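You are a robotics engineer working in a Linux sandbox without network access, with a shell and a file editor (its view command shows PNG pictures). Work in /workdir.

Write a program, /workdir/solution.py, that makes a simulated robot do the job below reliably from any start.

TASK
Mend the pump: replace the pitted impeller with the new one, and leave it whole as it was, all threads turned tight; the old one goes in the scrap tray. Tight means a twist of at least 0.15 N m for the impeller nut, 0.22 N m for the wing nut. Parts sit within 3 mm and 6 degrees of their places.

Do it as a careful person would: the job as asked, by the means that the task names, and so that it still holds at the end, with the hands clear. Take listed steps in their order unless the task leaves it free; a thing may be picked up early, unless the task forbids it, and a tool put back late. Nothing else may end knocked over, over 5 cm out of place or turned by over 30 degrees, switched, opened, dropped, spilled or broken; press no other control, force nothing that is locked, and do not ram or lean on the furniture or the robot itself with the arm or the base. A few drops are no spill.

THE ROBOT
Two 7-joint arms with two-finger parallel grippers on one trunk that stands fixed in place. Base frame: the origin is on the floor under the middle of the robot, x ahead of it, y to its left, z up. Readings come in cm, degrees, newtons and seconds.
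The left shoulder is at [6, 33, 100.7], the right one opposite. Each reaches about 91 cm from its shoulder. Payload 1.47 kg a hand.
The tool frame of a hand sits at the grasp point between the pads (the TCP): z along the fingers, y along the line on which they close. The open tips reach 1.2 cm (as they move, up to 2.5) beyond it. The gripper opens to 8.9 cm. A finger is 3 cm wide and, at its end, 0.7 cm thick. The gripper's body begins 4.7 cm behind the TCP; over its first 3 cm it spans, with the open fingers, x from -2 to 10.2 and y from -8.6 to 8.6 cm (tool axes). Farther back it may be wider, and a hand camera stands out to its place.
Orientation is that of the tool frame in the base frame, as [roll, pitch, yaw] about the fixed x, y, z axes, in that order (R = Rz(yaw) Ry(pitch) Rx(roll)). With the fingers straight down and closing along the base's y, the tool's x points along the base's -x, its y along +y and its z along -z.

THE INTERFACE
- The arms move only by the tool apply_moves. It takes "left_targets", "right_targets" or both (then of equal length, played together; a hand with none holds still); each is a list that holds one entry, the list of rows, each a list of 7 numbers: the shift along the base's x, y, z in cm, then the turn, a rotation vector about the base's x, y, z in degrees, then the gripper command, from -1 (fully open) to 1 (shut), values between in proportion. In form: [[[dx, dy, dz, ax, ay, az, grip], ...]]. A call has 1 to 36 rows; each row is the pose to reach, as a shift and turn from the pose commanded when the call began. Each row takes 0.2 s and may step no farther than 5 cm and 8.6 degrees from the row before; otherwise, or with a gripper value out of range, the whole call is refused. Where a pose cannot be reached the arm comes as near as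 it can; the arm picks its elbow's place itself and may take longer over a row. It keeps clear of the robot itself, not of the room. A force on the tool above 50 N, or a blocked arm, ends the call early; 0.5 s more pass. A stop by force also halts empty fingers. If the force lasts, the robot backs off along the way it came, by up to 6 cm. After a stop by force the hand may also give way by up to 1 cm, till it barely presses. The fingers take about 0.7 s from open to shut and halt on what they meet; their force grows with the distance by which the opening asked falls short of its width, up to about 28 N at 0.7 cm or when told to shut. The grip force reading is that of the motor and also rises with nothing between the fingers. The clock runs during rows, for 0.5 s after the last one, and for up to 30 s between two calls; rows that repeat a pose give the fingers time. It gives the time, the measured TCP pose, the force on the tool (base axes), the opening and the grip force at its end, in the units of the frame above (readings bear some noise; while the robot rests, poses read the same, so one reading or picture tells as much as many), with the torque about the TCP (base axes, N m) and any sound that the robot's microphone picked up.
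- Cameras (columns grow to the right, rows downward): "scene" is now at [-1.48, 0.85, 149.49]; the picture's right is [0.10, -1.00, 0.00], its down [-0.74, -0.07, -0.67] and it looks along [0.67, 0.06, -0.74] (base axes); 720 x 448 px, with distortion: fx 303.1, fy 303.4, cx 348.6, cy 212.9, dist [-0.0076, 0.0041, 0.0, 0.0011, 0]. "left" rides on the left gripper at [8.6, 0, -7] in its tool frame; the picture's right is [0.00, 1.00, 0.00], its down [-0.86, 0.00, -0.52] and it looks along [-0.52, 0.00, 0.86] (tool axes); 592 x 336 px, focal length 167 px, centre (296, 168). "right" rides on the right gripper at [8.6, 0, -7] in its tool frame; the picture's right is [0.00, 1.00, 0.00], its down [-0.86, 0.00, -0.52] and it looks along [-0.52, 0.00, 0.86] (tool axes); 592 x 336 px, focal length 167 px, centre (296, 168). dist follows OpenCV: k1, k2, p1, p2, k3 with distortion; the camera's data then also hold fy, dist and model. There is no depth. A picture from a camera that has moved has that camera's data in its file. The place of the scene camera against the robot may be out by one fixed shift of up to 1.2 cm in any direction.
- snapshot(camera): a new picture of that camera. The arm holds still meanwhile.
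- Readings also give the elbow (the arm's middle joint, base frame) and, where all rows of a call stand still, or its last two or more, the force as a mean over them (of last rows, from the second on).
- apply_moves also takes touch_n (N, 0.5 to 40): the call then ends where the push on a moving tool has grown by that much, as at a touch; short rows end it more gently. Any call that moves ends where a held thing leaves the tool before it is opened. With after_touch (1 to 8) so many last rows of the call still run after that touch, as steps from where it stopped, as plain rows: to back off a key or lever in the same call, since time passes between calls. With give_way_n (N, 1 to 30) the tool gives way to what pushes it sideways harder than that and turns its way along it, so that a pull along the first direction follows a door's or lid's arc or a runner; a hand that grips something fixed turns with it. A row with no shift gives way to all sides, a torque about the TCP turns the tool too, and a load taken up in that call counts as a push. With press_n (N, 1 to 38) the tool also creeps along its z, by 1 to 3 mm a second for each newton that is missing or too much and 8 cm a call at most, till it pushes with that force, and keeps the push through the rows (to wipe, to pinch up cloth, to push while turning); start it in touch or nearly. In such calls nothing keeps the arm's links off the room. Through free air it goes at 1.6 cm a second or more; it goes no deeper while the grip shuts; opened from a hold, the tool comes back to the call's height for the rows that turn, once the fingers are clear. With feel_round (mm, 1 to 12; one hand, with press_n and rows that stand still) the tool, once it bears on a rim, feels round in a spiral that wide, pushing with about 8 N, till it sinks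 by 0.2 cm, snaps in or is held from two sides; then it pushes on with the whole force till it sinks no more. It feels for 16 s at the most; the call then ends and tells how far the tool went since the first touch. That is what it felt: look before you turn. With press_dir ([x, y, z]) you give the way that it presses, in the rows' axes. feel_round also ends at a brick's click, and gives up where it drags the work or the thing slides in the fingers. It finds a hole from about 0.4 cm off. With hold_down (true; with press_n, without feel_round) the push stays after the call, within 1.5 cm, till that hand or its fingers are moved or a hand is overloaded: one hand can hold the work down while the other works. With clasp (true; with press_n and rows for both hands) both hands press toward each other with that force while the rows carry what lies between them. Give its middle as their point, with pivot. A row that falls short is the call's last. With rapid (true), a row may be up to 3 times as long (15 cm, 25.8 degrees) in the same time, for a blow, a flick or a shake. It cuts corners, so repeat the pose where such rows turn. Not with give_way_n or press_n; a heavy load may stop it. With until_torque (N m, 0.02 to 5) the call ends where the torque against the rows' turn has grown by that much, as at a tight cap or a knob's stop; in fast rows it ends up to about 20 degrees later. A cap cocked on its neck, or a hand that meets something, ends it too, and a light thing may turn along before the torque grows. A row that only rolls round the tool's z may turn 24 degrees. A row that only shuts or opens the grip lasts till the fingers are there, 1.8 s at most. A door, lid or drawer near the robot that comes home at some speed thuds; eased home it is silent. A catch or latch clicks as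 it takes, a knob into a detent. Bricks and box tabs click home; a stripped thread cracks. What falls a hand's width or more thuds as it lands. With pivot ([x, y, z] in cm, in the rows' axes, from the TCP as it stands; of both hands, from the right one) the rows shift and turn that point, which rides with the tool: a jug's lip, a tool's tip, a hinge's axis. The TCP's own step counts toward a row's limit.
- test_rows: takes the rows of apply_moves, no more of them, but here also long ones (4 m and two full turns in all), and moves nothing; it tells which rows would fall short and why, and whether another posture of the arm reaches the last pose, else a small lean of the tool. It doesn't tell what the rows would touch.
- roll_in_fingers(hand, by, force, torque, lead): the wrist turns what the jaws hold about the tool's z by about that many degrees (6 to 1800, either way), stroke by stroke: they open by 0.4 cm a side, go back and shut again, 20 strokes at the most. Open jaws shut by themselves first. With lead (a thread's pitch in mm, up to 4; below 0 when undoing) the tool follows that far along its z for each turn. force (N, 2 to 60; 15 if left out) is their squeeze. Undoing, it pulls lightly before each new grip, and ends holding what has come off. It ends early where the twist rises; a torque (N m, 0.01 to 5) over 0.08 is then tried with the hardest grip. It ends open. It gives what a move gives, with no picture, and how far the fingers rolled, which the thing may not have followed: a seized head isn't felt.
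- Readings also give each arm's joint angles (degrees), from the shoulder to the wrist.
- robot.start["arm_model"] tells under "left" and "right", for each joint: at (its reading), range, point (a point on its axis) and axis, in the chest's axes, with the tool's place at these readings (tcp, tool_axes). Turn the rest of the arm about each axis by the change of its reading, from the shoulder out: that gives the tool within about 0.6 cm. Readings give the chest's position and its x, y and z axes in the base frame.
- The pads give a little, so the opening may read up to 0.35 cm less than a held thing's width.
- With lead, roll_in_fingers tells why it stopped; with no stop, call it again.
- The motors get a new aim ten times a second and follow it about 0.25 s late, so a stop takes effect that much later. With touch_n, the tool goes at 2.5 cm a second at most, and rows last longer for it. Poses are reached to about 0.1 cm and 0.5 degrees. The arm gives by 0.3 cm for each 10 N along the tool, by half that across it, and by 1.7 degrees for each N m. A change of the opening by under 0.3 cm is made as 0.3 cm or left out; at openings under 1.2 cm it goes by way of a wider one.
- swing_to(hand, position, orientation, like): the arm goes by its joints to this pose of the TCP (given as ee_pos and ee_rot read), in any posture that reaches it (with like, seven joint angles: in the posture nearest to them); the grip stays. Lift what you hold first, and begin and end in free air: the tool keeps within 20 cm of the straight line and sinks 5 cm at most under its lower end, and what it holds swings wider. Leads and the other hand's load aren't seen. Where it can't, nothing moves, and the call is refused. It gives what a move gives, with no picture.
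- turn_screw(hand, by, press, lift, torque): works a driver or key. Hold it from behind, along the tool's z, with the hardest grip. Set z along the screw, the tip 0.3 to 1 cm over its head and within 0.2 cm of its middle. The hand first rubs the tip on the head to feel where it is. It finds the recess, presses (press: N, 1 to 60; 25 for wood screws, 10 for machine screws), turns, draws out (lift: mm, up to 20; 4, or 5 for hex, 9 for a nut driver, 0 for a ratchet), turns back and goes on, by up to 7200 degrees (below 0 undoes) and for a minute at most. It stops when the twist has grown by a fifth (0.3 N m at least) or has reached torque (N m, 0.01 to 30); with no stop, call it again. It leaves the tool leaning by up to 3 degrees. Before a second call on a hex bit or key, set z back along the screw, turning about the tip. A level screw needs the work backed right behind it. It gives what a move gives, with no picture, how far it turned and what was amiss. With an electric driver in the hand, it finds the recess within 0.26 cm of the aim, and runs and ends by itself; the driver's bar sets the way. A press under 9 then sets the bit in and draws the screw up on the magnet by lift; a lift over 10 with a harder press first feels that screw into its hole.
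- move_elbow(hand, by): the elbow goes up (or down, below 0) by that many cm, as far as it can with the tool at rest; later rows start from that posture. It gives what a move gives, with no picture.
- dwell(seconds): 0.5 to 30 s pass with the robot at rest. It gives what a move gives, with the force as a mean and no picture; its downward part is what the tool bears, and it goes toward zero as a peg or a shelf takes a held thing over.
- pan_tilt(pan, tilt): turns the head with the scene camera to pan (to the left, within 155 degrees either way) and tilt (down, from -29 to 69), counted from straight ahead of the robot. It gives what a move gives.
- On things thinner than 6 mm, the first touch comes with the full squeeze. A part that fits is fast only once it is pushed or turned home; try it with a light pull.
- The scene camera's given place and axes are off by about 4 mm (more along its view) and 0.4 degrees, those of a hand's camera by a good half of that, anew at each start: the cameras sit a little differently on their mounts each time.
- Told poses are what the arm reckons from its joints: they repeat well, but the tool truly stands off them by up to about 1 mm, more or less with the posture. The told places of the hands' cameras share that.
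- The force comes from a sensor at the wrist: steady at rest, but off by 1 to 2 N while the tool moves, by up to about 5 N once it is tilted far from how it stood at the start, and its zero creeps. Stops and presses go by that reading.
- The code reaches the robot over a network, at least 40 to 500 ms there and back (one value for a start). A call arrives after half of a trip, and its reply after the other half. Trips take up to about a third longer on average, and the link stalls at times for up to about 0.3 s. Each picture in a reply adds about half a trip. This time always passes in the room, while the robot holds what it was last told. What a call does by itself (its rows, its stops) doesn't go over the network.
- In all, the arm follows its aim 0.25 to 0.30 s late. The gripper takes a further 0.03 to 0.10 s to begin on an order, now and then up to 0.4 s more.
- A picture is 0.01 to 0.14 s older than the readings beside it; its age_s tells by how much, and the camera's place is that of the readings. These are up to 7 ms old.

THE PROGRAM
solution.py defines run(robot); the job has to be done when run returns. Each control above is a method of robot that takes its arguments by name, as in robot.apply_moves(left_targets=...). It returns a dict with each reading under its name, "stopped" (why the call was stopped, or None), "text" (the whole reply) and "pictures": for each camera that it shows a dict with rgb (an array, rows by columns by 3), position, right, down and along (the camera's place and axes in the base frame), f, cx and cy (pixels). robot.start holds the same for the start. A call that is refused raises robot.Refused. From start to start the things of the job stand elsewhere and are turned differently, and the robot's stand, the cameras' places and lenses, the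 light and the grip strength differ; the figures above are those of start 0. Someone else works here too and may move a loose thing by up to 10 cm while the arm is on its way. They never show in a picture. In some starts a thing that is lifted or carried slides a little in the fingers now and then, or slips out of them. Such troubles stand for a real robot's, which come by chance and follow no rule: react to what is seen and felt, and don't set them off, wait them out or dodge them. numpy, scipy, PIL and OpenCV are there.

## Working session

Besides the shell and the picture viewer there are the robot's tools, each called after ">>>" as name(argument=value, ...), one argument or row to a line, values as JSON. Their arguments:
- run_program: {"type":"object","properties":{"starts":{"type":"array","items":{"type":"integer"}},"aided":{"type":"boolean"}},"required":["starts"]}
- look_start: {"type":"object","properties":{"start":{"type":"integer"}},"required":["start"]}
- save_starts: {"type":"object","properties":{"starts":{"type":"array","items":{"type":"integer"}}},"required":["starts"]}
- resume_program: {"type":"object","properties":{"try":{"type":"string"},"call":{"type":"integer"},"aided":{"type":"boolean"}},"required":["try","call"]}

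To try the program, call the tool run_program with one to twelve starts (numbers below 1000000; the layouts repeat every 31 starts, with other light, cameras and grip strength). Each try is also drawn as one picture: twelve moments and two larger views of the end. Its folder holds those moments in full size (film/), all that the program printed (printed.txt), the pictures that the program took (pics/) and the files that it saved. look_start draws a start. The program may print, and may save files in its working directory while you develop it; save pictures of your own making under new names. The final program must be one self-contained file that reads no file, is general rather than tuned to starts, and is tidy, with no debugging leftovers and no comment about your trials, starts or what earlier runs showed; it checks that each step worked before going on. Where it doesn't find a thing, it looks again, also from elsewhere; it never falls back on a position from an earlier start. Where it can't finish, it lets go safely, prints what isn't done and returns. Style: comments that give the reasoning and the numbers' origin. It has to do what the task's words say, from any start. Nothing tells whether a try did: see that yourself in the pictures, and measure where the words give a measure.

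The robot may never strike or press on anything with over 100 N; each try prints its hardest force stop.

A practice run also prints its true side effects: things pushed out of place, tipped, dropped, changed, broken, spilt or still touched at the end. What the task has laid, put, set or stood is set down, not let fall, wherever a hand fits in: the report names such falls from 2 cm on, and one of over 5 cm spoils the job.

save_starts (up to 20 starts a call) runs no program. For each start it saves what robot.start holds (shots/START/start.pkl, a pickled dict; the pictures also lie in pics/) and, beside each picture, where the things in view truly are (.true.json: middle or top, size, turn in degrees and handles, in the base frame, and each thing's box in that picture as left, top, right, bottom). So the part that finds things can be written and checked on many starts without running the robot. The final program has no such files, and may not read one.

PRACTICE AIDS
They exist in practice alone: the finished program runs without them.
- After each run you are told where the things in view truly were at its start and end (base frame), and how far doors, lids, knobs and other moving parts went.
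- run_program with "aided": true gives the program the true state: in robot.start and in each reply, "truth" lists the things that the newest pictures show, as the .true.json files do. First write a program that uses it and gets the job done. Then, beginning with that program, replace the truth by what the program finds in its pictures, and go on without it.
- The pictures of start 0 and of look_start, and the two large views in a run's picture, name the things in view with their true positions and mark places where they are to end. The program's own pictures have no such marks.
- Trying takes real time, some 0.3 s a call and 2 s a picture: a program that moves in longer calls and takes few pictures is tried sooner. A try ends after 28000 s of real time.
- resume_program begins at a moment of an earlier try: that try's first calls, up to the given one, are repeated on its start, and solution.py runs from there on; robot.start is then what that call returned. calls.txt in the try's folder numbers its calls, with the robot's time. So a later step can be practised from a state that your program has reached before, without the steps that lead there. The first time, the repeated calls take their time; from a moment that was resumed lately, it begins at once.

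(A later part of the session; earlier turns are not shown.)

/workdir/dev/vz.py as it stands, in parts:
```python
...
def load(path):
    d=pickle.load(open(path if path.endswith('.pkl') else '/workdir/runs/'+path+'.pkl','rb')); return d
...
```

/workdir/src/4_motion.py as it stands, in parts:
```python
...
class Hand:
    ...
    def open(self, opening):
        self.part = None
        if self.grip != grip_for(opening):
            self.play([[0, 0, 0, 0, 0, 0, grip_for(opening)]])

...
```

```bash
cd /workdir; cat src/4_motion.py; cat dev/hook.py
```

```text
# ----------------------------------------------------------------------------------------------
# Moving
# ----------------------------------------------------------------------------------------------

FULL_OPENING = 8.87
# The hand camera's told place and its right, down and along, in the tool frame.
CAMERA_PLACE = np.array([8.56, 0, -7.05])
CAMERA_AXES = np.array([[0, 1, 0], [-0.856, 0, -0.517], [-0.517, 0, 0.856]])


class Trouble(Exception):
    """A step did not work out; it may on another try."""


def tool_rotation(yaw, tilt=0.0):
    """Fingers down. At yaw 0 the camera is on the robot's side; a tilt swings the fingers toward it."""
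    return Rotation.from_euler("yz", [180 + tilt, yaw], degrees=True)


def grip_for(opening):
    return 1 - 2 * opening / FULL_OPENING


def clearance(tcp, rotation, opening, points):
    """The least distance from these points to the hand: its fingers, knuckles, body and wrist."""
    pad, tip = opening / 2, finger_reach(opening)
    lows = np.array([[-1.6, -pad - 1.6, -5], [-2, -pad - 4.5, -5], [-2, -8.6, -8], [-4.5, -8.6, -30]])
    highs = np.array([[1.6, pad + 1.6, tip], [2, pad + 4.5, tip - 3.6], [10.2, 8.6, -4.7], [11.5, 8.6, -7.7]])
    local = rotation.inv().apply(points - tcp)[:, None]
    return float(np.linalg.norm(local - np.clip(local, lows, highs), axis=2).min())


class Hand:
    """One arm with its gripper and camera."""

    def __init__(self, robot, side):
        self.robot, self.side, self.reading = robot, side, robot.start
        self.sign = 1 if side == "left" else -1
        self.shoulder = np.add(robot.start["chest position"], robot.start["arm_model"][side]["point"][0])
        # The camera's told place is steadier than the TCP's reading and stands a little off it.
        self.offsets = []
        # Rows count from the commanded pose, so that is kept track of.
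        self.aim, self.aim_rotation, self.grip = self.position, self.rotation, -1.0
        self.mount = np.zeros(6)
        self.pump = None  # the pump's pose as this arm measures it; each arm errs in its own way
        self.part = None  # what it carries
        self.hold = None  # that part's foot in the tool frame, and its yaw against the hand's
        self.resting = False

    def read(self, name):
        return np.array(self.reading[f"{self.side}_{name}"], float)

    @property
    def position(self):
        return self.read("ee_pos") + (np.mean(self.offsets, axis=0) if self.offsets else 0)

    @property
    def rotation(self):
        return Rotation.from_euler("xyz", self.read("ee_rot"), degrees=True)

    @property
    def opening(self):
        return float(self.read("grip_width"))

    def bearing(self, place):
        return float(np.degrees(np.arctan2(place[1] - self.shoulder[1], place[0] - self.shoulder[0])))

    @property
    def yaw(self):
        """The commanded yaw, unwrapped. The wrist can turn from 20 to 340 degrees past the bearing."""
        across = self.aim_rotation.apply([0, 1, 0])
        rough = self.bearing(self.aim) + 180 + self.sign * self.read("joint angles")[6]
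        return rough + wrap(np.degrees(np.arctan2(-across[0], across[1])) - rough)

    @property
    def tilt(self):
        return float(np.degrees(np.arcsin(self.aim_rotation.apply([1, 0, 0])[2])))

    def yaws(self, place, yaw, period):
        """The yaws that the wrist can take at that place, whole periods from the given one."""
        least = self.bearing(place) + 20
        return np.arange(least + (yaw - least) % period, least + 320, period)

    def shortfall(self, tcp, rotation):
        """By how much that pose is out of reach, measured on the level.

        From the arm's model: the wrist's middle lies 24.7 cm behind the TCP and 7.6 cm toward the
        shoulder, and with the elbow still a little bent it gets 64.4 cm from the shoulder.
        """
        wrist = tcp - 24.7 * rotation.apply(UP) - self.shoulder
        return float(np.hypot(wrist[0], wrist[1]) - 7.6 - np.sqrt(max(64.4 ** 2 - wrist[2] ** 2, 0)))

    def play(self, rows, **stops):
        """Run the rows and say why they stopped, if they did."""
        rows = np.array(rows, float)
        self.resting = False
        self.reading = self.robot.apply_moves(**{f"{self.side}_targets": [rows.tolist()]}, **stops)
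        stopped, text = self.reading["stopped"] or "", self.reading["text"]
        self.grip = rows[-1, 6]
        if "lies on the row's line" in text:
            way = rows[-1, :3] / max(np.linalg.norm(rows[-1, :3]), 1e-9)
            self.aim = self.aim + way * ((self.position - self.aim) @ way)
        elif stopped or "out of reach" in text or "press_n" in stops:
            self.aim, self.aim_rotation = self.position, self.rotation
        else:
            self.aim = self.aim + rows[-1, :3]
            self.aim_rotation = Rotation.from_rotvec(rows[-1, 3:6], degrees=True) * self.aim_rotation
        if self.part and ("left the tool" in stopped or self.opening < self.part.width - 0.5):
            self.part = None
            raise Trouble("it slipped out of the fingers")
        if stopped and not stops:
            raise Trouble(f"the arm {stopped}")
        return stopped

    def glide(self, place=None, yaw=None, tilt=None):
        """Go through free air in a straight line, easing in and out. What is out of reach is drawn in."""
        start = np.array([*self.aim, self.yaw, self.tilt])
        goal = np.array([*(self.aim if place is None else place), self.yaw if yaw is None else yaw,
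                         self.tilt if tilt is None else tilt])
        askew = (tool_rotation(*start[3:]).inv() * self.aim_rotation).as_rotvec(degrees=True)
        way = goal - start
        # Easing makes the longest step 1.57 times the mean, which has to stay under 5 cm and 8.6 degrees.
        steps = max(np.linalg.norm(way[:3]) / 2.6, (np.linalg.norm(way[3:]) + np.linalg.norm(askew)) / 5.2, 1)
        calls = int(np.ceil(steps / 32))
        count = int(np.ceil(steps / calls))
        for call in range(calls):
            rows = []
            for share in (call + (1 - np.cos(np.pi * np.arange(1, count + 1) / count)) / 2) / calls:
                state = start + share * way
                rotation = tool_rotation(*state[3:]) * Rotation.from_rotvec((1 - share) * askew, degrees=True)
                tcp = state[:3]
                tcp[:2] -= max(0, self.shortfall(tcp, rotation)) * heading(self.bearing(tcp))
                rows.append([*(tcp - self.aim), *(rotation * self.aim_rotation.inv()).as_rotvec(degrees=True),
                             self.grip])
            self.play(rows)

    def feel_to(self, z, force, step=0.25):
        """Go straight up or down to the height z. True if something stopped it with that force."""
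        while abs(z - self.aim[2]) > 0.02:
            way = np.clip(z - self.aim[2], -36 * step, 36 * step)
            count = min(36, int(np.ceil(abs(way) / step)))
            if self.play([[0, 0, way * i / count, 0, 0, 0, self.grip] for i in range(1, count + 1)], touch_n=force):
                return True
            if abs(way) < 36 * step:
                break
        return False

    def roll(self, angle, rise=0.0, step=22.5):
        """Rows that roll the tool about the upright while it rises."""
        count = max(1, int(np.ceil(abs(angle) / step)))
        return [[0, 0, rise * i / count, 0, 0, angle * i / count, self.grip] for i in range(1, count + 1)]

    def feel_round(self):
        """Bear on a rim and circle until the held part sinks over what it has to go on."""
        self.play([[0, 0, 0, 0, 0, 0, self.grip]] * 3, press_n=8, feel_round=4)

    def open(self, opening):
        self.part = None
        if self.grip != grip_for(opening):
            self.play([[0, 0, 0, 0, 0, 0, grip_for(opening)]])

    def close(self, part):
        self.play([[0, 0, 0, 0, 0, 0, 1]])
        self.check_grip(part)

    def check_grip(self, part):
        if abs(self.opening - part.width) > 0.25:
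            raise Trouble(f"the fingers closed to {self.opening:.1f} cm, not to its {part.width:.1f}")

    def carry(self, part, pose):
        """Note that the part is held, and how. The fingers centre it on the line along which they close."""
        self.part = part
        self.hold = np.append(self.aim_rotation.inv().apply(pose[:3] - self.aim) * [1, 0, 1], pose[3] - self.yaw)

    def carried_pose(self):
        return np.append(self.aim + self.aim_rotation.apply(self.hold[:3]), self.yaw + self.hold[3])

    def look(self):
        """A picture from the hand's camera. The hand has to be free, since its place is taken from it."""
        picture = self.robot.snapshot(camera=self.side)["pictures"][self.side]
        rotation = Rotation.from_matrix(
            np.array([picture["right"], picture["down"], picture["along"]]).T @ CAMERA_AXES)
        self.aim = picture["position"] - rotation.apply(CAMERA_PLACE)
        self.offsets.append(self.aim - self.read("ee_pos"))
        return View(picture, self.mount, (self.aim, rotation, self.opening))


# ---- development hook ----
import pickle as _pk, traceback as _tb, inspect as _ins, sys as _sys
np.set_printoptions(precision=2, suppress=True, linewidth=220)
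_S = {"n": 0, "calls": 0, "truth": None, "t": 0, "seen": {}, "depth": 0}
def _stack():
    return ">".join(f.function for f in _ins.stack()[::-1] if f.function in vars(Job) and f.function not in ("run", "insist"))
def _truth(reply):
    for x in reply.get("truth") or []:
        if "centre" in x and x["name"] != "leaflet":
            key = (x["name"], tuple(x["centre"]), x["yaw"], x["tilt"])
            if key not in _S["seen"]:
                _S["seen"][key] = 1
                print("            T", x["name"], x["centre"][:2], "foot", x["foot_top_z"][0], "yaw", x["yaw"], "tilt", x["tilt"])
class _Robot:
    def __init__(s, r): s.r = r; s.start = r.start; s.Refused = r.Refused; _truth(r.start)
    def apply_moves(s, **k):
        r = s.r.apply_moves(**k); _S["calls"] += 1; _S["t"] = r["t"]
        h = "left" if "left_targets" in k else "right"; rows = k[h + "_targets"][0]
        o = {a: b for a, b in k.items() if "targets" not in a}
        ex = " OUT:" + r["text"].split("out of reach")[1][:160] if "out of reach" in r["text"] else ""
        print(f"  #{_S['calls']} {r['t']:.0f} {_stack()[-44:]} {h[0]} n{len(rows)} {np.array(rows[-1])[[0,1,2,5]]} {o or ''} -> {r[h+'_ee_pos']} {r[h+'_ee_rot']} F{r[h+'_force']} Tz {r[h+'_ft_torque'][2]} w {r[h+'_grip_width']} g {r[h+'_gripper_force']} q7 {r[h+'_joint angles'][6]}", (r["stopped"] or "")[:90], ex)
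        _truth(r); return r
    def snapshot(s, **k):
        r = s.r.snapshot(**k); _S["calls"] += 1; _S["truth"] = r.get("truth"); _truth(r); return r
    def pan_tilt(s, **k): _S["calls"] += 1; return s.r.pan_tilt(**k)
_vi = View.__init__
def _view(self, picture, mount=np.zeros(6), hand=None):
    _vi(self, picture, mount, hand); _S["n"] += 1; self.id = _S["n"]
    p = {k: v for k, v in picture.items() if k != "rgb"}; p["png"] = cv2.imencode(".png", picture["rgb"])[1].tobytes()
    _pk.dump({"pic": p, "mount": np.array(mount), "hand": hand and (np.array(hand[0]), hand[1].as_quat(), hand[2]), "truth": _S["truth"], "where": _stack()}, open(f"v{self.id:03d}.pkl", "wb"))
    print(f"  #{_S['calls']} VIEW {self.id} {_stack()}")
View.__init__ = _view
def _name(shape): return next(k for k, v in globals().items() if v is shape)
_m, _f, _v = match, fit, vane_yaw
def match(view, shape, near, radius, avoid=()):
    r = _m(view, shape, near, radius, avoid); print(f"      match v{view.id} {_name(shape)} near {np.array(near)} r{radius} -> {r[0]:.2f} {r[1]}"); return r
def fit(views, shape, pose, freedom, mount=None):
    r = _f(views, shape, pose, freedom, mount); print(f"      fit v{views[0].id} {_name(shape)} from {np.array(pose)} -> {r[0]} q {r[1]:.2f}", r[2] if mount is not None else ""); return r
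def vane_yaw(views, pose):
    r = _v(views, pose); print(f"      vanes v{views[0].id} -> {r[0]:.1f} {r[1]:.2f}"); return r
def run(robot):
    try:
        Job(_Robot(robot)).run()
    except Exception:
        print("CRASH", _tb.format_exc())
    print("END t", _S["t"])
```

```bash
cd /workdir; cat src/5_job.py | head -400
```

```text
# ----------------------------------------------------------------------------------------------
# The job
# ----------------------------------------------------------------------------------------------

# A workbench's usual height. It only serves to aim the first look; the true one is felt.
USUAL_BENCH = 74.0
# With the TCP this high over the bench, the fingers and what they hold pass over the pump.
TRAVEL = 15.5
# Leaning the fingers outward adds about 0.4 cm of reach for each degree.
TILTS = (0, 5, 10, 15, 20, 25)
# The arm gives by this much under about 5 N: a pull that tells a free nut from one that is held.
PULL = 0.5
TRIES = 6


class Job:
    def __init__(self, robot):
        self.robot = robot
        self.hands = [Hand(robot, "left"), Hand(robot, "right")]
        self.hand = self.hands[0]  # the one at work
        self.wing_nuts = [Part("wing nut", WING_NUT, (x, 0, 0.9, 0), width=1.6, opening=4.6, bite=0.3,
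                               grip_yaw=0, thread=0.81, tight=0.22) for x in (-STUD_SPAN, STUD_SPAN)]
        self.cover = Part("cover", COVER, (0, 0, 0, 0), width=4.22, opening=5.5, bite=1.66, grip_yaw=90)
        self.nut = Part("impeller nut", NUT, (0, 0, 1, 0), width=2.2, opening=3.4, bite=0.3, thread=0.65, tight=0.15)
        self.old = Part("pitted impeller", OLD_IMPELLER, (0, 0, -1.6, 0), width=2.2, opening=3.8, bite=1.24)
        self.new = Part("new impeller", NEW_IMPELLER, (0, 0, -1.6, 0), width=2.2, opening=3.8, bite=1.24)
        self.parts = [*self.wing_nuts, self.cover, self.nut, self.old, self.new]
        self.bench = USUAL_BENCH
        self.pump = self.tray = None
        self.leaflet = np.empty((0, 3))

    def run(self):
        steps = [("find the pump, the tray and the new impeller", self.survey, None),
                 *[("take off a wing nut", self.take_off, nut) for nut in self.wing_nuts],
                 ("take off the cover", self.take_off, self.cover),
                 ("see how the impeller sits on its shaft", self.read_shaft, None),
                 ("take off the impeller nut", self.take_off, self.nut),
                 ("put the pitted impeller in the scrap tray", self.scrap, self.old),
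                 ("fit the new impeller", self.put_on, self.new),
                 ("tighten the impeller nut", self.screw_on, self.nut),
                 ("fit the cover", self.put_on, self.cover),
                 *[("tighten a wing nut", self.screw_on, nut) for nut in self.wing_nuts]]
        while steps and self.insist(*steps[0]):
            steps.pop(0)
        self.let_go()
        for hand in self.hands:
            self.rest(hand)
        print("Not done: " + "; ".join(step[0] for step in steps) + "." if steps else "The pump is mended.")

    def insist(self, name, step, part):
        """Try a step until it has worked. After a trouble the part is set down and looked for anew."""
        for attempt in range(TRIES):
            try:
                if attempt:
                    self.let_go()
                if attempt and part:
                    self.search(part)
                step(part) if part else step()
                return True
            except (Trouble, self.robot.Refused) as trouble:
                print(f"Trouble in the step '{name}': {trouble}.")
        return False

    def let_go(self):
        """Leave the working hand empty and high, with nothing let fall."""
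        hand, part = self.hand, self.hand.part
        try:
            if part:
                self.park(hand, part)
        except Trouble:
            if hand.part:
                hand.feel_to(self.bench + 2, 5)
        hand.open(max(3.4, part.opening if part else hand.opening + 1.2 * (hand.grip == 1)))
        self.rise(hand)

    # Getting about ----------------------------------------------------------------------------

    def rise(self, hand):
        if hand.aim[2] < self.bench + TRAVEL - 0.3:
            hand.glide([*hand.aim[:2], self.bench + TRAVEL])

    def rest(self, hand):
        """In front of its shoulder the hand is out of the other's way and out of the head's view."""
        if not hand.resting:
            self.rise(hand)
            place = hand.shoulder + [34, 5 * hand.sign, 2]
            hand.glide(place, hand.bearing(place) + np.clip(hand.yaw - hand.bearing(hand.aim), 30, 330), 0)
            hand.resting = True

    def travel(self, hand, place, yaw=None, tilt=0, height=TRAVEL):
        """Go over a place. Without a yaw the wrist stays as it is, unless it is near its stop."""
        for other in self.hands:
            if other is not hand:
                self.rest(other)
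        self.hand = hand
        self.rise(hand)
        if yaw is None:
            yaw = hand.bearing(place) + np.clip(hand.yaw - hand.bearing(hand.aim), 40, 320)
        hand.glide([place[0], place[1], self.bench + height], yaw, tilt)

    def nearest(self, place, hands=None):
        return min(hands or self.hands, key=lambda hand: distance(hand.shoulder, place))

    def seat(self, part, hand=None):
        """The part's pose on the pump, for fine work as that hand has measured it."""
        pump = hand.pump if hand else self.pump
        return np.append(placed(part.seat[:3], pump), pump[3] + part.seat[3])

    def fitters(self, part):
        """The hands that can work upright over the part's seat, the nearest first."""
        seat = self.seat(part)
        hands = sorted((hand for hand in self.hands if hand.pump is not None),
                       key=lambda hand: distance(hand.shoulder, seat))
        over = np.append(seat[:2], self.bench + TRAVEL)
        return hands[:1] + [hand for hand in hands[1:] if hand.shortfall(over, tool_rotation(0)) <= 0]

    def on_pump(self, part):
        return distance(part.pose, self.seat(part)) < 1 and part.pose[2] > self.bench + 3

    def in_tray(self, place):
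        offset = Rotation.from_euler("z", -self.tray[3], degrees=True).apply([*(place[:2] - self.tray[:2]), 0])
        return abs(offset[0]) < 7 and abs(offset[1]) < 5.5

    def others(self, part):
        return [other for other in self.parts if other is not part and other.pose is not None]

    def stance(self, hand, part, foot, tilts=(0,), least=0.4):
        """The best TCP, yaw and tilt for taking or leaving the part there, or None if there is none.

        It has to be within reach and keep the hand at least that far from everything else. Room
        counts up to 3 cm; a tilt, a long turn and a wrist near its stop count against it.
        """
        points = np.vstack([placed(PUMP_BODY, self.pump), placed(TRAY_RIM, self.tray), self.leaflet,
                            *[placed(np.vstack(other.shape.solids), other.pose) for other in self.others(part)]])
        free = hand.part is part or part.grip_yaw is None
        found = []
        for tilt in tilts:
            for yaw in hand.yaws(foot, hand.yaw, 15) if free else hand.yaws(foot, foot[3] + part.grip_yaw, 180):
                rotation = tool_rotation(yaw, tilt)
                tcp = foot[:3] - rotation.apply(hand.hold[:3]) if hand.part else part.grasp_point(foot, rotation)
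                wrist = abs(yaw - hand.bearing(foot) - 180)
                if hand.shortfall(tcp + 4 * UP, rotation) > 0 or (tilt > 1 and wrist > 70):
                    continue
                gap = min(clearance(tcp + up * UP, rotation, part.opening, points) for up in (0, 3, 6))
                if gap >= least:
                    merit = min(gap, 3) - tilt / 10 - abs(yaw - hand.yaw) / 400 - max(0, wrist - 130) / 40
                    found.append((merit, tcp, yaw, tilt))
        return max(found, key=lambda entry: entry[0])[1:] if found else None

    # Finding things ---------------------------------------------------------------------------

    def overview(self):
        return View(self.robot.snapshot(camera="scene")["pictures"]["scene"])

    def overviews(self):
        """Pictures from the head with the arms aside: as it stands, then turned this way and that."""
        for hand in self.hands:
            self.rest(hand)
        yield self.overview()
        for pan in (-25, 25, 0):
            self.robot.pan_tilt(pan=pan, tilt=48)
            yield self.overview()

    def survey(self):
        for view in self.overviews():
            bench = BenchMap(view, self.bench)
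            if self.pump is None and not any(self.measure_pump(place) for place in bench.pumps()[:2]):
                continue
            middle = np.array([*self.pump[:2], self.bench, 0])
            self.leaflet = BenchMap(view, self.bench).leaflet(middle)
            score, pose = match(view, TRAY, middle, 50)
            if score > 0.4:
                self.tray = pose
                score, pose = match(view, NEW_IMPELLER, middle, 50)
                if score > 0.4:
                    self.new.pose = pose
                else:
                    self.search(self.new)
                return
        raise Trouble("the pump or the tray is not to be seen")

    def measure_pump(self, place):
        """Find the pump's cover near that place, feel its height and measure it with each arm that is needed."""
        hand = self.nearest(place)
        self.travel(hand, place, height=24)
        view = hand.look()
        _, pose = max((match(view, COVER, np.array([*place, self.bench + PUMP_HEIGHT + up, 90]), 8)
                       for up in (-6, -3, 0, 3, 6)), key=lambda found: found[0])
        pose, quality, _ = fit([view], COVER, pose, [1, 1, 2, 8])
        if quality < 0.4:
            return False
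        self.bench = pose[2] - PUMP_HEIGHT
        views = self.look_round(hand, pose)
        pose, _, _ = fit(views, COVER, pose, [1, 1, 1, 5], hand.mount)
        # A camera can't tell its own height on the hand from the pump's, so the fingertips feel for the boss.
        hand.open(3.0)
        level = pose[2] + BOSS_TOP + finger_reach(3.0)
        hand.glide([*pose[:2], level + 1.5])
        if not hand.feel_to(level - 1.2, 3):
            raise Trouble("the fingers did not meet the cover")
        pose[2] = hand.aim[2] - finger_reach(hand.opening) - BOSS_TOP
        self.bench = pose[2] - PUMP_HEIGHT
        self.calibrate(hand, views, pose, 0.0)
        for nut in self.wing_nuts:
            other = self.nearest(placed(nut.seat[:3], pose))
            if other.pump is None:
                self.calibrate(other, self.look_round(other, pose), hand.pump, 0.05)
        self.pump = hand.pump
        for part in self.others(self.new) or self.parts[:-1]:
            part.pose = self.seat(part)
        return True

    def look_round(self, hand, pose):
        """Views from four sides. A camera's error turns with the wrist, the pump does not."""
        hand.open(FULL_OPENING)
        turns = sorted((45, 135, 225, 315), reverse=bool(hand.yaw - hand.bearing(hand.aim) > 180))
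        views = []
        for turn in turns:
            self.travel(hand, pose, hand.bearing(pose) + turn, height=TRAVEL + 0.5)
            views.append(hand.look())
        return views

    def calibrate(self, hand, views, pose, height_error):
        pose, quality, mount = fit(views, COVER, pose, [0.5, 0.5, height_error, 3], hand.mount)
        if quality < 0.5:
            raise Trouble("the views of the cover do not agree")
        hand.pump, hand.mount = pose, mount

    def read_shaft(self):
        """The shaft's six sides are hidden, but the old impeller's vanes tell how they lie."""
        hand = self.fitters(self.old)[0]
        seat = self.seat(self.old, hand)
        views = []
        for turn in sorted((70, 160), key=lambda turn: abs(hand.bearing(seat) + turn - hand.yaw)):
            self.travel(hand, seat, hand.bearing(seat) + turn)
            views.append(hand.look())
        yaw, score = vane_yaw(views, seat)
        if score < 1.2:
            raise Trouble("its vanes are not to be made out")
        self.old.seat[3] = self.new.seat[3] = yaw - hand.pump[3]

    def taken(self, part):
        """Places on the bench where something else stands that might be taken for the part."""
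        return [(self.pump, 6.5)] + [(other.pose, other.shape.radius) for other in self.others(part)
                                     if other.shape.colour == part.shape.colour and not self.on_pump(other)]

    def sight(self, view, part, near, radius):
        """The part's pose if the view shows it standing within radius of near, else None."""
        low = near[2] < self.bench + 1
        score, pose = match(view, part.shape, near, radius, self.taken(part) if low else ())
        if score < 0.2:
            return None
        if low:
            pose[2] = self.bench + TRAY_FLOOR * self.in_tray(pose)
        pose, quality, _ = fit([view], part.shape, pose, [0.5, 0.5, 0 if low else 0.3, 8 * bool(part.shape.period)])
        return pose if quality > 0.4 else None

    def resight(self, hand, part, radius):
        """See the part again. Gives how far it is from where it was thought to be."""
        pose = self.sight(hand.look(), part, part.pose, radius)
        if pose is None:
            raise Trouble("it is not where it was")
        moved, part.pose = distance(pose, part.pose), pose
        return moved

    def search(self, part):
        """Look for a part: under the hand, on its seat, where the head sees its like, then all over."""
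        yaw = 0 if part.pose is None else part.pose[3]
        for hand, place in self.haunts(part, yaw):
            self.travel(hand, place)
            hand.open(FULL_OPENING)
            view = hand.look()
            levels = [(np.array([*hand.aim[:2], self.bench, yaw]), 13)]
            if hand.pump is not None and distance(hand.aim, self.seat(part)) < 2:
                seat = np.append(self.seat(part, hand)[:3], yaw)
                levels = [(seat + [0, 0, up, 0], 0.4) for up in (0, 0.8, 1.6)] + levels
            for near, radius in levels:
                pose = self.sight(view, part, near, radius)
                if pose is not None:
                    part.pose = pose
                    return
        raise Trouble("it is not to be found")

    def haunts(self, part, yaw):
        if not self.hand.resting:
            yield self.hand, self.hand.aim
        yield self.fitters(part)[0], self.seat(part)
        view, avoid = next(self.overviews()), self.taken(part)
        for _ in range(3):
            _, pose = match(view, part.shape, np.array([*self.pump[:2], self.bench, yaw]), 40, avoid)
            avoid.append((pose, 8))
            yield self.nearest(pose), pose
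        for y in (-48, -32, -16, 0, 16, 32, 48):
            for x in (-10, 4) if y % 32 else (4, -10):
                place = self.pump[:2] + [x, y]
                yield self.nearest(place), place

    # Taking and leaving loose parts -----------------------------------------------------------

    def pick_up(self, hand, part, tilts=(0,)):
        """Take a loose part. Someone may move it meanwhile, so it is seen again at each stage of the way."""
        for _ in range(4):
            stance = self.stance(hand, part, part.pose, tilts)
            if stance is None:
                break
            tcp, yaw, tilt = stance
            self.travel(hand, tcp, yaw, tilt)
            hand.open(part.opening)
            if self.resight(hand, part, 13) > 1.5:
                continue
            # Down to where the tips are still over every part, then by feel, then a last small correction.
            for up, radius, slack in ((4.5, 13, 0.8), (0, 3, 0.5), (None, 0, 0)):
                if part.grip_yaw is not None:
                    yaw += wrap(part.pose[3] + part.grip_yaw - yaw, 180)
                tcp = part.grasp_point(part.pose, tool_rotation(yaw, tilt))
                hand.glide(tcp + UP * (0 if up is None else 4.5), yaw)
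                if up is None:
                    hand.close(part)
                    hand.carry(part, part.pose)
                    self.rise(hand)
                    return
                if (up == 0 and hand.feel_to(tcp[2], 6, step=0.45)) or self.resight(hand, part, radius) > slack:
                    break
        raise Trouble("the hand found no way to it")

    def fetch(self, part, hands):
        """Get a loose part into one of these hands, held upright. If none gets at it, it is brought nearer."""
        hand = next((hand for hand in hands if self.stance(hand, part, part.pose)), None)
        if hand is None:
            able = [hand for hand in self.hands if self.stance(hand, part, part.pose, TILTS)]
            helper, hand = self.nearest(part.pose, able), hands[0]
            self.pick_up(helper, part, TILTS)
            self.park(helper, part, hand)
        self.pick_up(hand, part)
        return hand

    def park(self, hand, part, taker=None):
        """Set the held part on the nearest bare spot of the bench from which the taker can get it."""
        self.rise(hand)
        bench = BenchMap(self.overview(), self.bench)
        places = bench.places[::3, ::3].reshape(-1, 2)
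        room = bench.room(places)
        # The head's picture is off by up to 2 cm, and may miss small parts or those behind the arm.
        for pose, radius in [(self.pump, 8.7), *[(other.pose, other.shape.radius + 2) for other in self.others(part)]]:
            room = np.minimum(room, np.linalg.norm(places - pose[:2], axis=1) - radius)
        for margin in (3, 2, 1):
            spots = places[room >= part.shape.radius + margin]
            for spot in sorted(spots, key=lambda spot: distance(spot, hand.aim) + 0.3 * distance(spot, hand.shoulder)):
                foot = np.array([*spot, self.bench, 0])
                if (taker or hand).shortfall(foot[:3] + 8 * UP, tool_rotation(0)) > -2:
                    continue
                stance = self.stance(hand, part, foot, (hand.tilt,), least=0.8 * margin)
                if stance and (not taker or self.stance(taker, part, foot, least=0.6 * margin)):
                    return self.set_down(hand, part, stance, self.bench)
        raise Trouble("there is no room to set it down")

    def set_down(self, hand, part, stance, floor):
        tcp, yaw, tilt = stance
        self.travel(hand, tcp, yaw, tilt)
        hand.glide(tcp + 4.5 * UP)
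        # The force reading wavers by 2 N on the move, so an early stop is tried again, harder. A part that
        # has slid in the fingers lands a little early; anything that could be in the way is higher than that.
        if all(hand.feel_to(tcp[2] - 0.6, force) and hand.aim[2] > tcp[2] + 1.4 for force in (2.5, 5)):
            raise Trouble("something is in the way")
        part.pose = hand.carried_pose()
        part.pose[2] = floor
        hand.open(part.opening)
        hand.glide(hand.aim + 5 * UP)
        self.resight(hand, part, 4)

    # Taking the pump apart --------------------------------------------------------------------

    def grasp_on_pump(self, hand, part, wrist):
        """Close on a part that is on its seat or thread, with the wrist as near as may be to that angle."""
        seat = self.seat(part, hand)
        yaw = hand.bearing(seat) + wrist
        if part.grip_yaw is not None:
            yaw += wrap(part.pose[3] + part.grip_yaw - yaw, 180)
        self.travel(hand, seat, yaw)
        hand.open(part.opening)
        self.resight(hand, part, 0.5)
        if part.grip_yaw is not None:
            yaw += wrap(part.pose[3] + part.grip_yaw - yaw, 180)
        # Sight gives the height only roughly; a part that is about down is quite down.
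        height = seat[2] if part.pose[2] < seat[2] + 0.3 else part.pose[2]
        part.pose = np.array([*seat[:2], height, part.pose[3]])
        tcp = part.grasp_point(part.pose, tool_rotation(yaw))
        hand.glide([*tcp[:2], min(hand.aim[2], tcp[2] + 3.5)], yaw)
        if hand.feel_to(tcp[2], 6, step=0.45) and hand.aim[2] > tcp[2] + 0.4:
            raise Trouble("the fingers met something on the way down")
        hand.close(part)

    def lift_off(self, hand, part):
        """Draw a part straight up until it is clear of the studs and the shaft."""
        if part.thread:
            self.grasp_on_pump(hand, part, 140 if part.grip_yaw is not None else 60)
            self.unscrew(hand, part)
        else:
```

```bash
cd /workdir; cat src/5_job.py | tail -n +401
```

```text
            self.grasp_on_pump(hand, part, np.clip(hand.yaw - hand.bearing(hand.aim), 120, 240))
            hand.carry(part, part.pose)
            if hand.feel_to(hand.aim[2] + self.pump[2] + STUD_TOP + 0.5 - part.pose[2], 20, step=0.45):
                hand.part = None
                raise Trouble("it sticks")
        self.rise(hand)

    def regrip(self, hand, part, angle):
        """Let go of a nut, roll back by that angle and take it again where its thread has brought it."""
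        shift = part.grasp_point(part.pose, tool_rotation(0)) - hand.aim
        wide = grip_for(part.opening)
        hand.play([[0, 0, 0, 0, 0, 0, wide], [*shift, 0, 0, 0, wide],
                   *[[*shift, *row[3:6], wide] for row in hand.roll(angle)], [*shift, 0, 0, angle, 1]])
        hand.check_grip(part)

    def unscrew(self, hand, part):
        """Undo a nut stroke by stroke, pulling lightly in each: when the hand comes up, the nut is free."""
        seat = self.seat(part, hand)
        sweep = 240 if part.grip_yaw is None else 180
        for _ in range(round(part.thread / LEAD / sweep) + 10):
            angle = min(sweep, hand.bearing(seat) + 300 - hand.yaw)
            before = hand.position[2]
            hand.play(hand.roll(angle, angle * LEAD + PULL))
            part.pose[2] = min(part.pose[2] + angle * LEAD, seat[2] + part.thread)
            part.pose[3] += angle
            if hand.position[2] - before - angle * LEAD > 0.4 * PULL:
                hand.carry(part, part.pose + [0, 0, PULL, 0])
                if not hand.feel_to(hand.aim[2] + 1.2, 6):
                    return
                hand.part = None
            self.regrip(hand, part, -sweep)
        raise Trouble("it does not come off its thread")

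    def take_off(self, part):
        if self.on_pump(part):
            hand = self.fitters(part)[0]
            self.lift_off(hand, part)
            self.park(hand, part)

    def tray_stance(self, hand, part):
        """How to set the held impeller in the tray: in its middle, or off it by what room there is."""
        for tilts in ((0,), TILTS if hand is self.nearest(self.tray) else TILTS[:3]):
            for share in (0, 0.5, 1):
                feet = placed(box((-2.6, 2.6), (-1.1, 1.1), (0,)) * share + TRAY_FLOOR * UP, self.tray)
                foot = min(feet, key=lambda foot: distance(foot, hand.shoulder))
                stance = self.stance(hand, part, foot, tilts, least=0.8)
                if stance:
                    return stance
        return None

    def scrap(self, part):
        if self.on_pump(part):
            hand = self.nearest(self.tray, self.fitters(part))
            self.lift_off(hand, part)
        elif self.in_tray(part.pose):
            return
        else:
            hand = self.fetch(part, [self.nearest(self.tray)])
        for _ in range(5):
            stance = self.tray_stance(hand, part)
            if stance is None and hand is not self.nearest(self.tray):
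                self.park(hand, part, self.nearest(self.tray))
                return self.scrap(part)
            if stance is None:
                raise Trouble("the tray is out of reach")
            # The tray is loose too: it has to be where it was when the hand has come over it.
            self.travel(hand, *stance)
            view = hand.look()
            view.hide(part.shape, hand.carried_pose())
            score, pose = match(view, TRAY, self.tray, 14)
            if score < 0.4:
                score, pose = match(self.overview(), TRAY, self.tray, 40)
            if score < 0.4:
                raise Trouble("the tray is not to be seen")
            moved, self.tray = distance(pose, self.tray), pose
            stance = self.tray_stance(hand, part)
            if moved < 2 and stance:
                self.set_down(hand, part, stance, self.bench + TRAY_FLOOR)
                if self.in_tray(part.pose):
                    return
                break
        raise Trouble("it is not in the tray")

    # Putting it together ----------------------------------------------------------------------

    def measure_hold(self, hand, part):
        """See how the part lies in the fingers now: it may have slid."""
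        view, pose = hand.look(), hand.carried_pose()
        seen, quality, _ = fit([view], part.shape, pose, [0.15, 0.05, 0.4, 5 * bool(part.shape.period)])
        if quality > 0.4:
            pose = seen
        elif not part.thread:
            raise Trouble("it sits askew in the fingers")
        if part is self.new:
            pose[3], score = vane_yaw([view], pose)
            if score < 1.2:
                raise Trouble("its vanes are not to be made out")
        hand.carry(part, pose)

    def offer(self, hand, part, yaw):
        """Bring the held part just over its stud or shaft. Gives the TCP's height when it is seated."""
        seat = self.seat(part, hand)
        tcp = seat[:3] - tool_rotation(yaw).apply(hand.hold[:3])
        hand.glide([*tcp[:2], tcp[2] - seat[2] + hand.pump[2] + STUD_TOP + 0.8], yaw, 0)
        return tcp[2]

    def put_on(self, part):
        """Fit the cover over its studs or the impeller on its shaft."""
        if self.on_pump(part):
            hand = self.fitters(part)[0]
            self.lift_off(hand, part)
        else:
            hand = self.fetch(part, self.fitters(part))
        seat = self.seat(part, hand)
        # The cover goes back the way round that it was; the impeller fits in six ways.
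        yaws = hand.yaws(seat, seat[3] - hand.hold[3], 60 if part is self.new else 360)
        if not len(yaws):
            yaws = hand.yaws(seat, seat[3] - hand.hold[3], 180)
        self.travel(hand, seat, min(yaws, key=lambda yaw: abs(yaw - hand.yaw) + abs(yaw - hand.bearing(seat) - 180)))
        for _ in range(3):
            self.measure_hold(hand, part)
            yaw = hand.yaw + wrap(seat[3] - hand.carried_pose()[3], 60)
            level = self.offer(hand, part, yaw)
            hand.feel_to(level - 0.3, 6)
            if hand.aim[2] > level + 0.3:
                hand.feel_round()
                hand.glide(tilt=0)
                hand.feel_to(level - 0.3, 6)
            if hand.aim[2] < level + 0.3:
                part.pose = seat
                return self.inspect(hand, part)
            hand.feel_to(self.bench + TRAVEL, 20, step=0.45)
        raise Trouble("it does not go down")

    def catch_thread(self, hand, part):
        """Set the held nut on its stud and turn it under a light push until a pull no longer lifts it."""
        seat = self.seat(part, hand)
        yaw = hand.bearing(seat) + 300
        self.travel(hand, seat, yaw)
        for attempt in range(4):
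            self.measure_hold(hand, part)
            level = self.offer(hand, part, yaw)
            if not hand.feel_to(level + part.thread - 0.6, 3, step=0.15):
                raise Trouble("it did not meet its stud")
            if attempt:
                hand.feel_round()
            hand.play(hand.roll(-240, -0.1 - 240 * LEAD))
            part.pose = np.array([*seat[:2], seat[2] + part.thread - 0.1 - 240 * LEAD, hand.carried_pose()[3]])
            before = hand.position[2]
            hand.play(hand.roll(0, 0.1 + PULL))
            if hand.position[2] - before < 0.6 * PULL:
                hand.part = None
                hand.glide(hand.aim - PULL * UP, tilt=0)
                return
            hand.glide(hand.aim + 1.5 * UP, tilt=0)
            hand.glide(yaw=yaw)
        raise Trouble("its thread does not catch")

    def tighten(self, hand, part):
        """Turn on in small steps, reading the twist at rest, up to 1.45 times that asked. Gives the most reached."""
        hand.open(part.opening)
        zero, most = hand.read("ft_torque")[2], 0.0
        self.regrip(hand, part, 180 * (hand.yaw - hand.bearing(hand.aim) < 140))
        for _ in range(20):
            hand.play(hand.roll(-4, step=2))
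            part.pose[3] -= 4
            most = max(most, hand.read("ft_torque")[2] - zero)
            if most >= 1.45 * part.tight:
                break
        return most

    def screw_on(self, part):
        if self.on_pump(part):
            hand = self.fitters(part)[0]
            self.grasp_on_pump(hand, part, 220)
        else:
            hand = self.fetch(part, self.fitters(part))
            self.catch_thread(hand, part)
        seat = self.seat(part, hand)
        sweep = 240 if part.grip_yaw is None else 180
        for _ in range(round(part.thread / LEAD / sweep) + 8):
            if hand.yaw - hand.bearing(seat) < 140:
                self.regrip(hand, part, min(sweep, hand.bearing(seat) + 320 - hand.yaw))
            yaw = hand.yaw
            angle = max(-sweep, hand.bearing(seat) + 60 - yaw)
            # Fast rows overrun a stop by up to 20 degrees, so the last two turns go slowly.
            step = 10 if part.pose[2] < seat[2] + 720 * LEAD else 22.5
            stopped = hand.play(hand.roll(angle, angle * LEAD, step), until_torque=0.08)
            part.pose[2] = max(seat[2], part.pose[2] + (hand.yaw - yaw) * LEAD)
            part.pose[3] += hand.yaw - yaw
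            if stopped and self.tighten(hand, part) >= part.tight + 0.02:
                return self.inspect(hand, part)
        raise Trouble("it does not come tight")

    def inspect(self, hand, part):
        """Let go of a fitted part and see that it is down on its seat."""
        seat = self.seat(part, hand)
        hand.open(part.opening)
        hand.glide(hand.aim + 3.5 * UP)
        view = hand.look()
        _, pose = match(view, part.shape, np.append(seat[:3], part.pose[3]), 0.1)
        pose[:2] = seat[:2]
        part.pose, quality, _ = fit([view], part.shape, pose, [0.03, 0.03, 0.5, 8 * bool(part.shape.period)])
        if quality < 0.35 or abs(part.pose[2] - seat[2]) > 0.3:
            raise Trouble("it is not down on its seat")


def run(robot):
    Job(robot).run()
```

```bash
cd /workdir; ls runs | tail -20; ls shots | head -50; cat dev/env.py; python3 - <<'E'
import pickle,numpy as np
s=pickle.load(open('shots/0/start.pkl','rb'))
for k,v in s.items():
    if k not in('pictures','text','truth'): print(k,v)
E
```

```text
003_start0
004_start0
005_start0
006_start0
007_start0
007_start4
008_start0
009_start0
010_start0
011_start0
012_start0
013_start0
014_start0
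014_start1
014_start4
0
1
10
11
12
13
14
15
16
17
18
19
2
20
21
22
23
24
25
26
27
28
29
3
30
4
5
6
7
8
9
import sys,glob,pickle; sys.path.insert(0,'/workdir/dev')
import numpy as np
for f in ['1_head','2_models','3_vision']: exec(open(f'/workdir/src/{f}.py').read())
from vz import load,tru,mont
np.set_printoptions(precision=3,suppress=True,linewidth=200)
def hand_of(d):
    r=d['read'];p=d['pic']
    return 'left' if np.linalg.norm(np.array(r['left_ee_pos'])-p['position'])<np.linalg.norm(np.array(r['right_ee_pos'])-p['position']) else 'right'
def view(name,mount=np.zeros(6)):
    d=load(name); r=d['read']; hd=None
    if 'left_ee_pos' in r and 'dist' not in d['pic']:
        h=hand_of(d); hd=(np.array(r[h+'_ee_pos']),Rotation.from_euler('xyz',r[h+'_ee_rot'],degrees=True),r[h+'_grip_width'])
    v=View(d['pic'],mount,hd); v.raw=d['pic']['rgb']; v.d=d; v.name=name; return v
def draw(v,shape,pose,half=100,k=2.5,reach=2,mask=True):
    uv=v.project(pose[:3]+[0,0,shape.level]); off=half-uv
    M=np.array([[k,0,off[0]*k],[0,k,off[1]*k]],float)
    src=v.raw.copy()
    if mask: src[...,2]=np.where(v.clear>0,src[...,2],np.minimum(255,src[...,2]+50.))
    im=cv2.warpAffine(src,M,(int(2*half*k),int(2*half*k)),flags=cv2.INTER_CUBIC); im=(255*(im/255.)**0.8).astype(np.uint8)
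    pts,n,px,w=find_edges(v,shape,pose,reach)
    for q,e,ww in zip(v.project(placed(pts,pose)),px,w):
        cv2.circle(im,tuple(np.int32(np.round((q+off)*k))),1,(0,255,255),-1)
        if ww>0.3: cv2.circle(im,tuple(np.int32(np.round((e+off)*k))),1,(255,0,255),-1)
    cv2.putText(im,v.name[-28:],(5,18),0,0.5,(255,255,0),1); return im
stopped None
t 0.0
left_ee_pos [40.94, 21.51, 104.9]
left_ee_rot [180.0, -0.1, 180.0]
left_force [0.0, 0.0, 0.0]
left_ft_torque [0.0, 0.0, 0.0]
left_grip_width 8.87
left_gripper_force 0.0
left_joint angles [37.5, -22.6, -16.0, 124.6, -6.2, 77.3, -156.0]
left_elbow [1.7, 38.2, 129.7]
right_ee_pos [42.22, -18.91, 106.01]
right_ee_rot [-179.8, 0.0, 180.0]
right_force [0.0, 0.0, 0.0]
right_ft_torque [0.0, 0.0, 0.0]
right_grip_width 8.87
right_gripper_force 0.1
right_joint angles [82.1, -29.1, -47.8, 118.5, -21.4, 82.7, -139.0]
right_elbow [8.3, -44.61, 128.02]
chest position [-0.0, 0.01, 100.7]
chest axes [[1.0, 0.0, 0.0], [0.0, 1.0, 0.0], [0.0, 0.0, 1.0]]
head pan, tilt [5.5, 48.1]
arm_model {'left': {'at': [37.52, -22.56, -16.03, 124.64, -6.15, 77.33, -155.98], 'range': [[-175.0, 175.0], [-116.0, 118.0], [-175.0, 175.0], [-3.0, 181.0], [-175.0, 175.0], [-95.0, 178.0], [-175.0, 175.0]], 'point': [[6.0, 33.0, 0.0], [6.0, 33.0, 0.0], [-2.91, 39.85, 27.06], [1.66, 38.16, 28.99], [34.06, 24.62, 28.92], [34.06, 24.62, 28.92], [40.98, 21.52, 19.2]], 'axis': [[0.0, 0.0, -1.0], [0.6091, 0.7931, 0.0], [0.3043, -0.2337, -0.9235], [0.3832, 0.9176, -0.1059], [-0.8905, 0.3975, 0.2216], [0.4073, 0.9133, -0.0014], [0.0026, 0.0004, 1.0]], 'slides': [False, False, False, False, False, False, False], 'tcp': [40.94, 21.51, 4.22], 'tool_axes': [[-1.0, 0.0002, 0.0026], [0.0002, 1.0, -0.0004], [-0.0026, -0.0004, -1.0]]}, 'right': {'at': [82.09, -29.07, -47.84, 118.46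, -21.4, 82.68, -139.03], 'range': [[-175.0, 175.0], [-116.0, 118.0], [-175.0, 175.0], [-3.0, 181.0], [-175.0, 175.0], [-95.0, 178.0], [-175.0, 175.0]], 'point': [[6.0, -33.0, 0.0], [6.0, -33.0, 0.0], [4.04, -47.1, 25.61], [8.32, -44.59, 27.32], [36.5, -23.82, 30.03], [36.5, -23.82, 30.03], [42.23, -18.86, 20.31]], 'axis': [[0.0, 0.0, 1.0], [-0.9905, 0.1376, 0.0], [-0.0668, -0.4813, 0.874], [-0.5757, 0.7341, 0.3602], [0.7483, 0.6505, -0.1298], [-0.6562, 0.7545, -0.0016], [-0.0008, -0.0028, -1.0]], 'slides': [False, False, False, False, False, False, False], 'tcp': [42.22, -18.9, 5.33], 'tool_axes': [[-1.0, -0.0008, 0.0008], [-0.0008, 1.0, -0.0028], [-0.0008, -0.0028, -1.0]]}}
```

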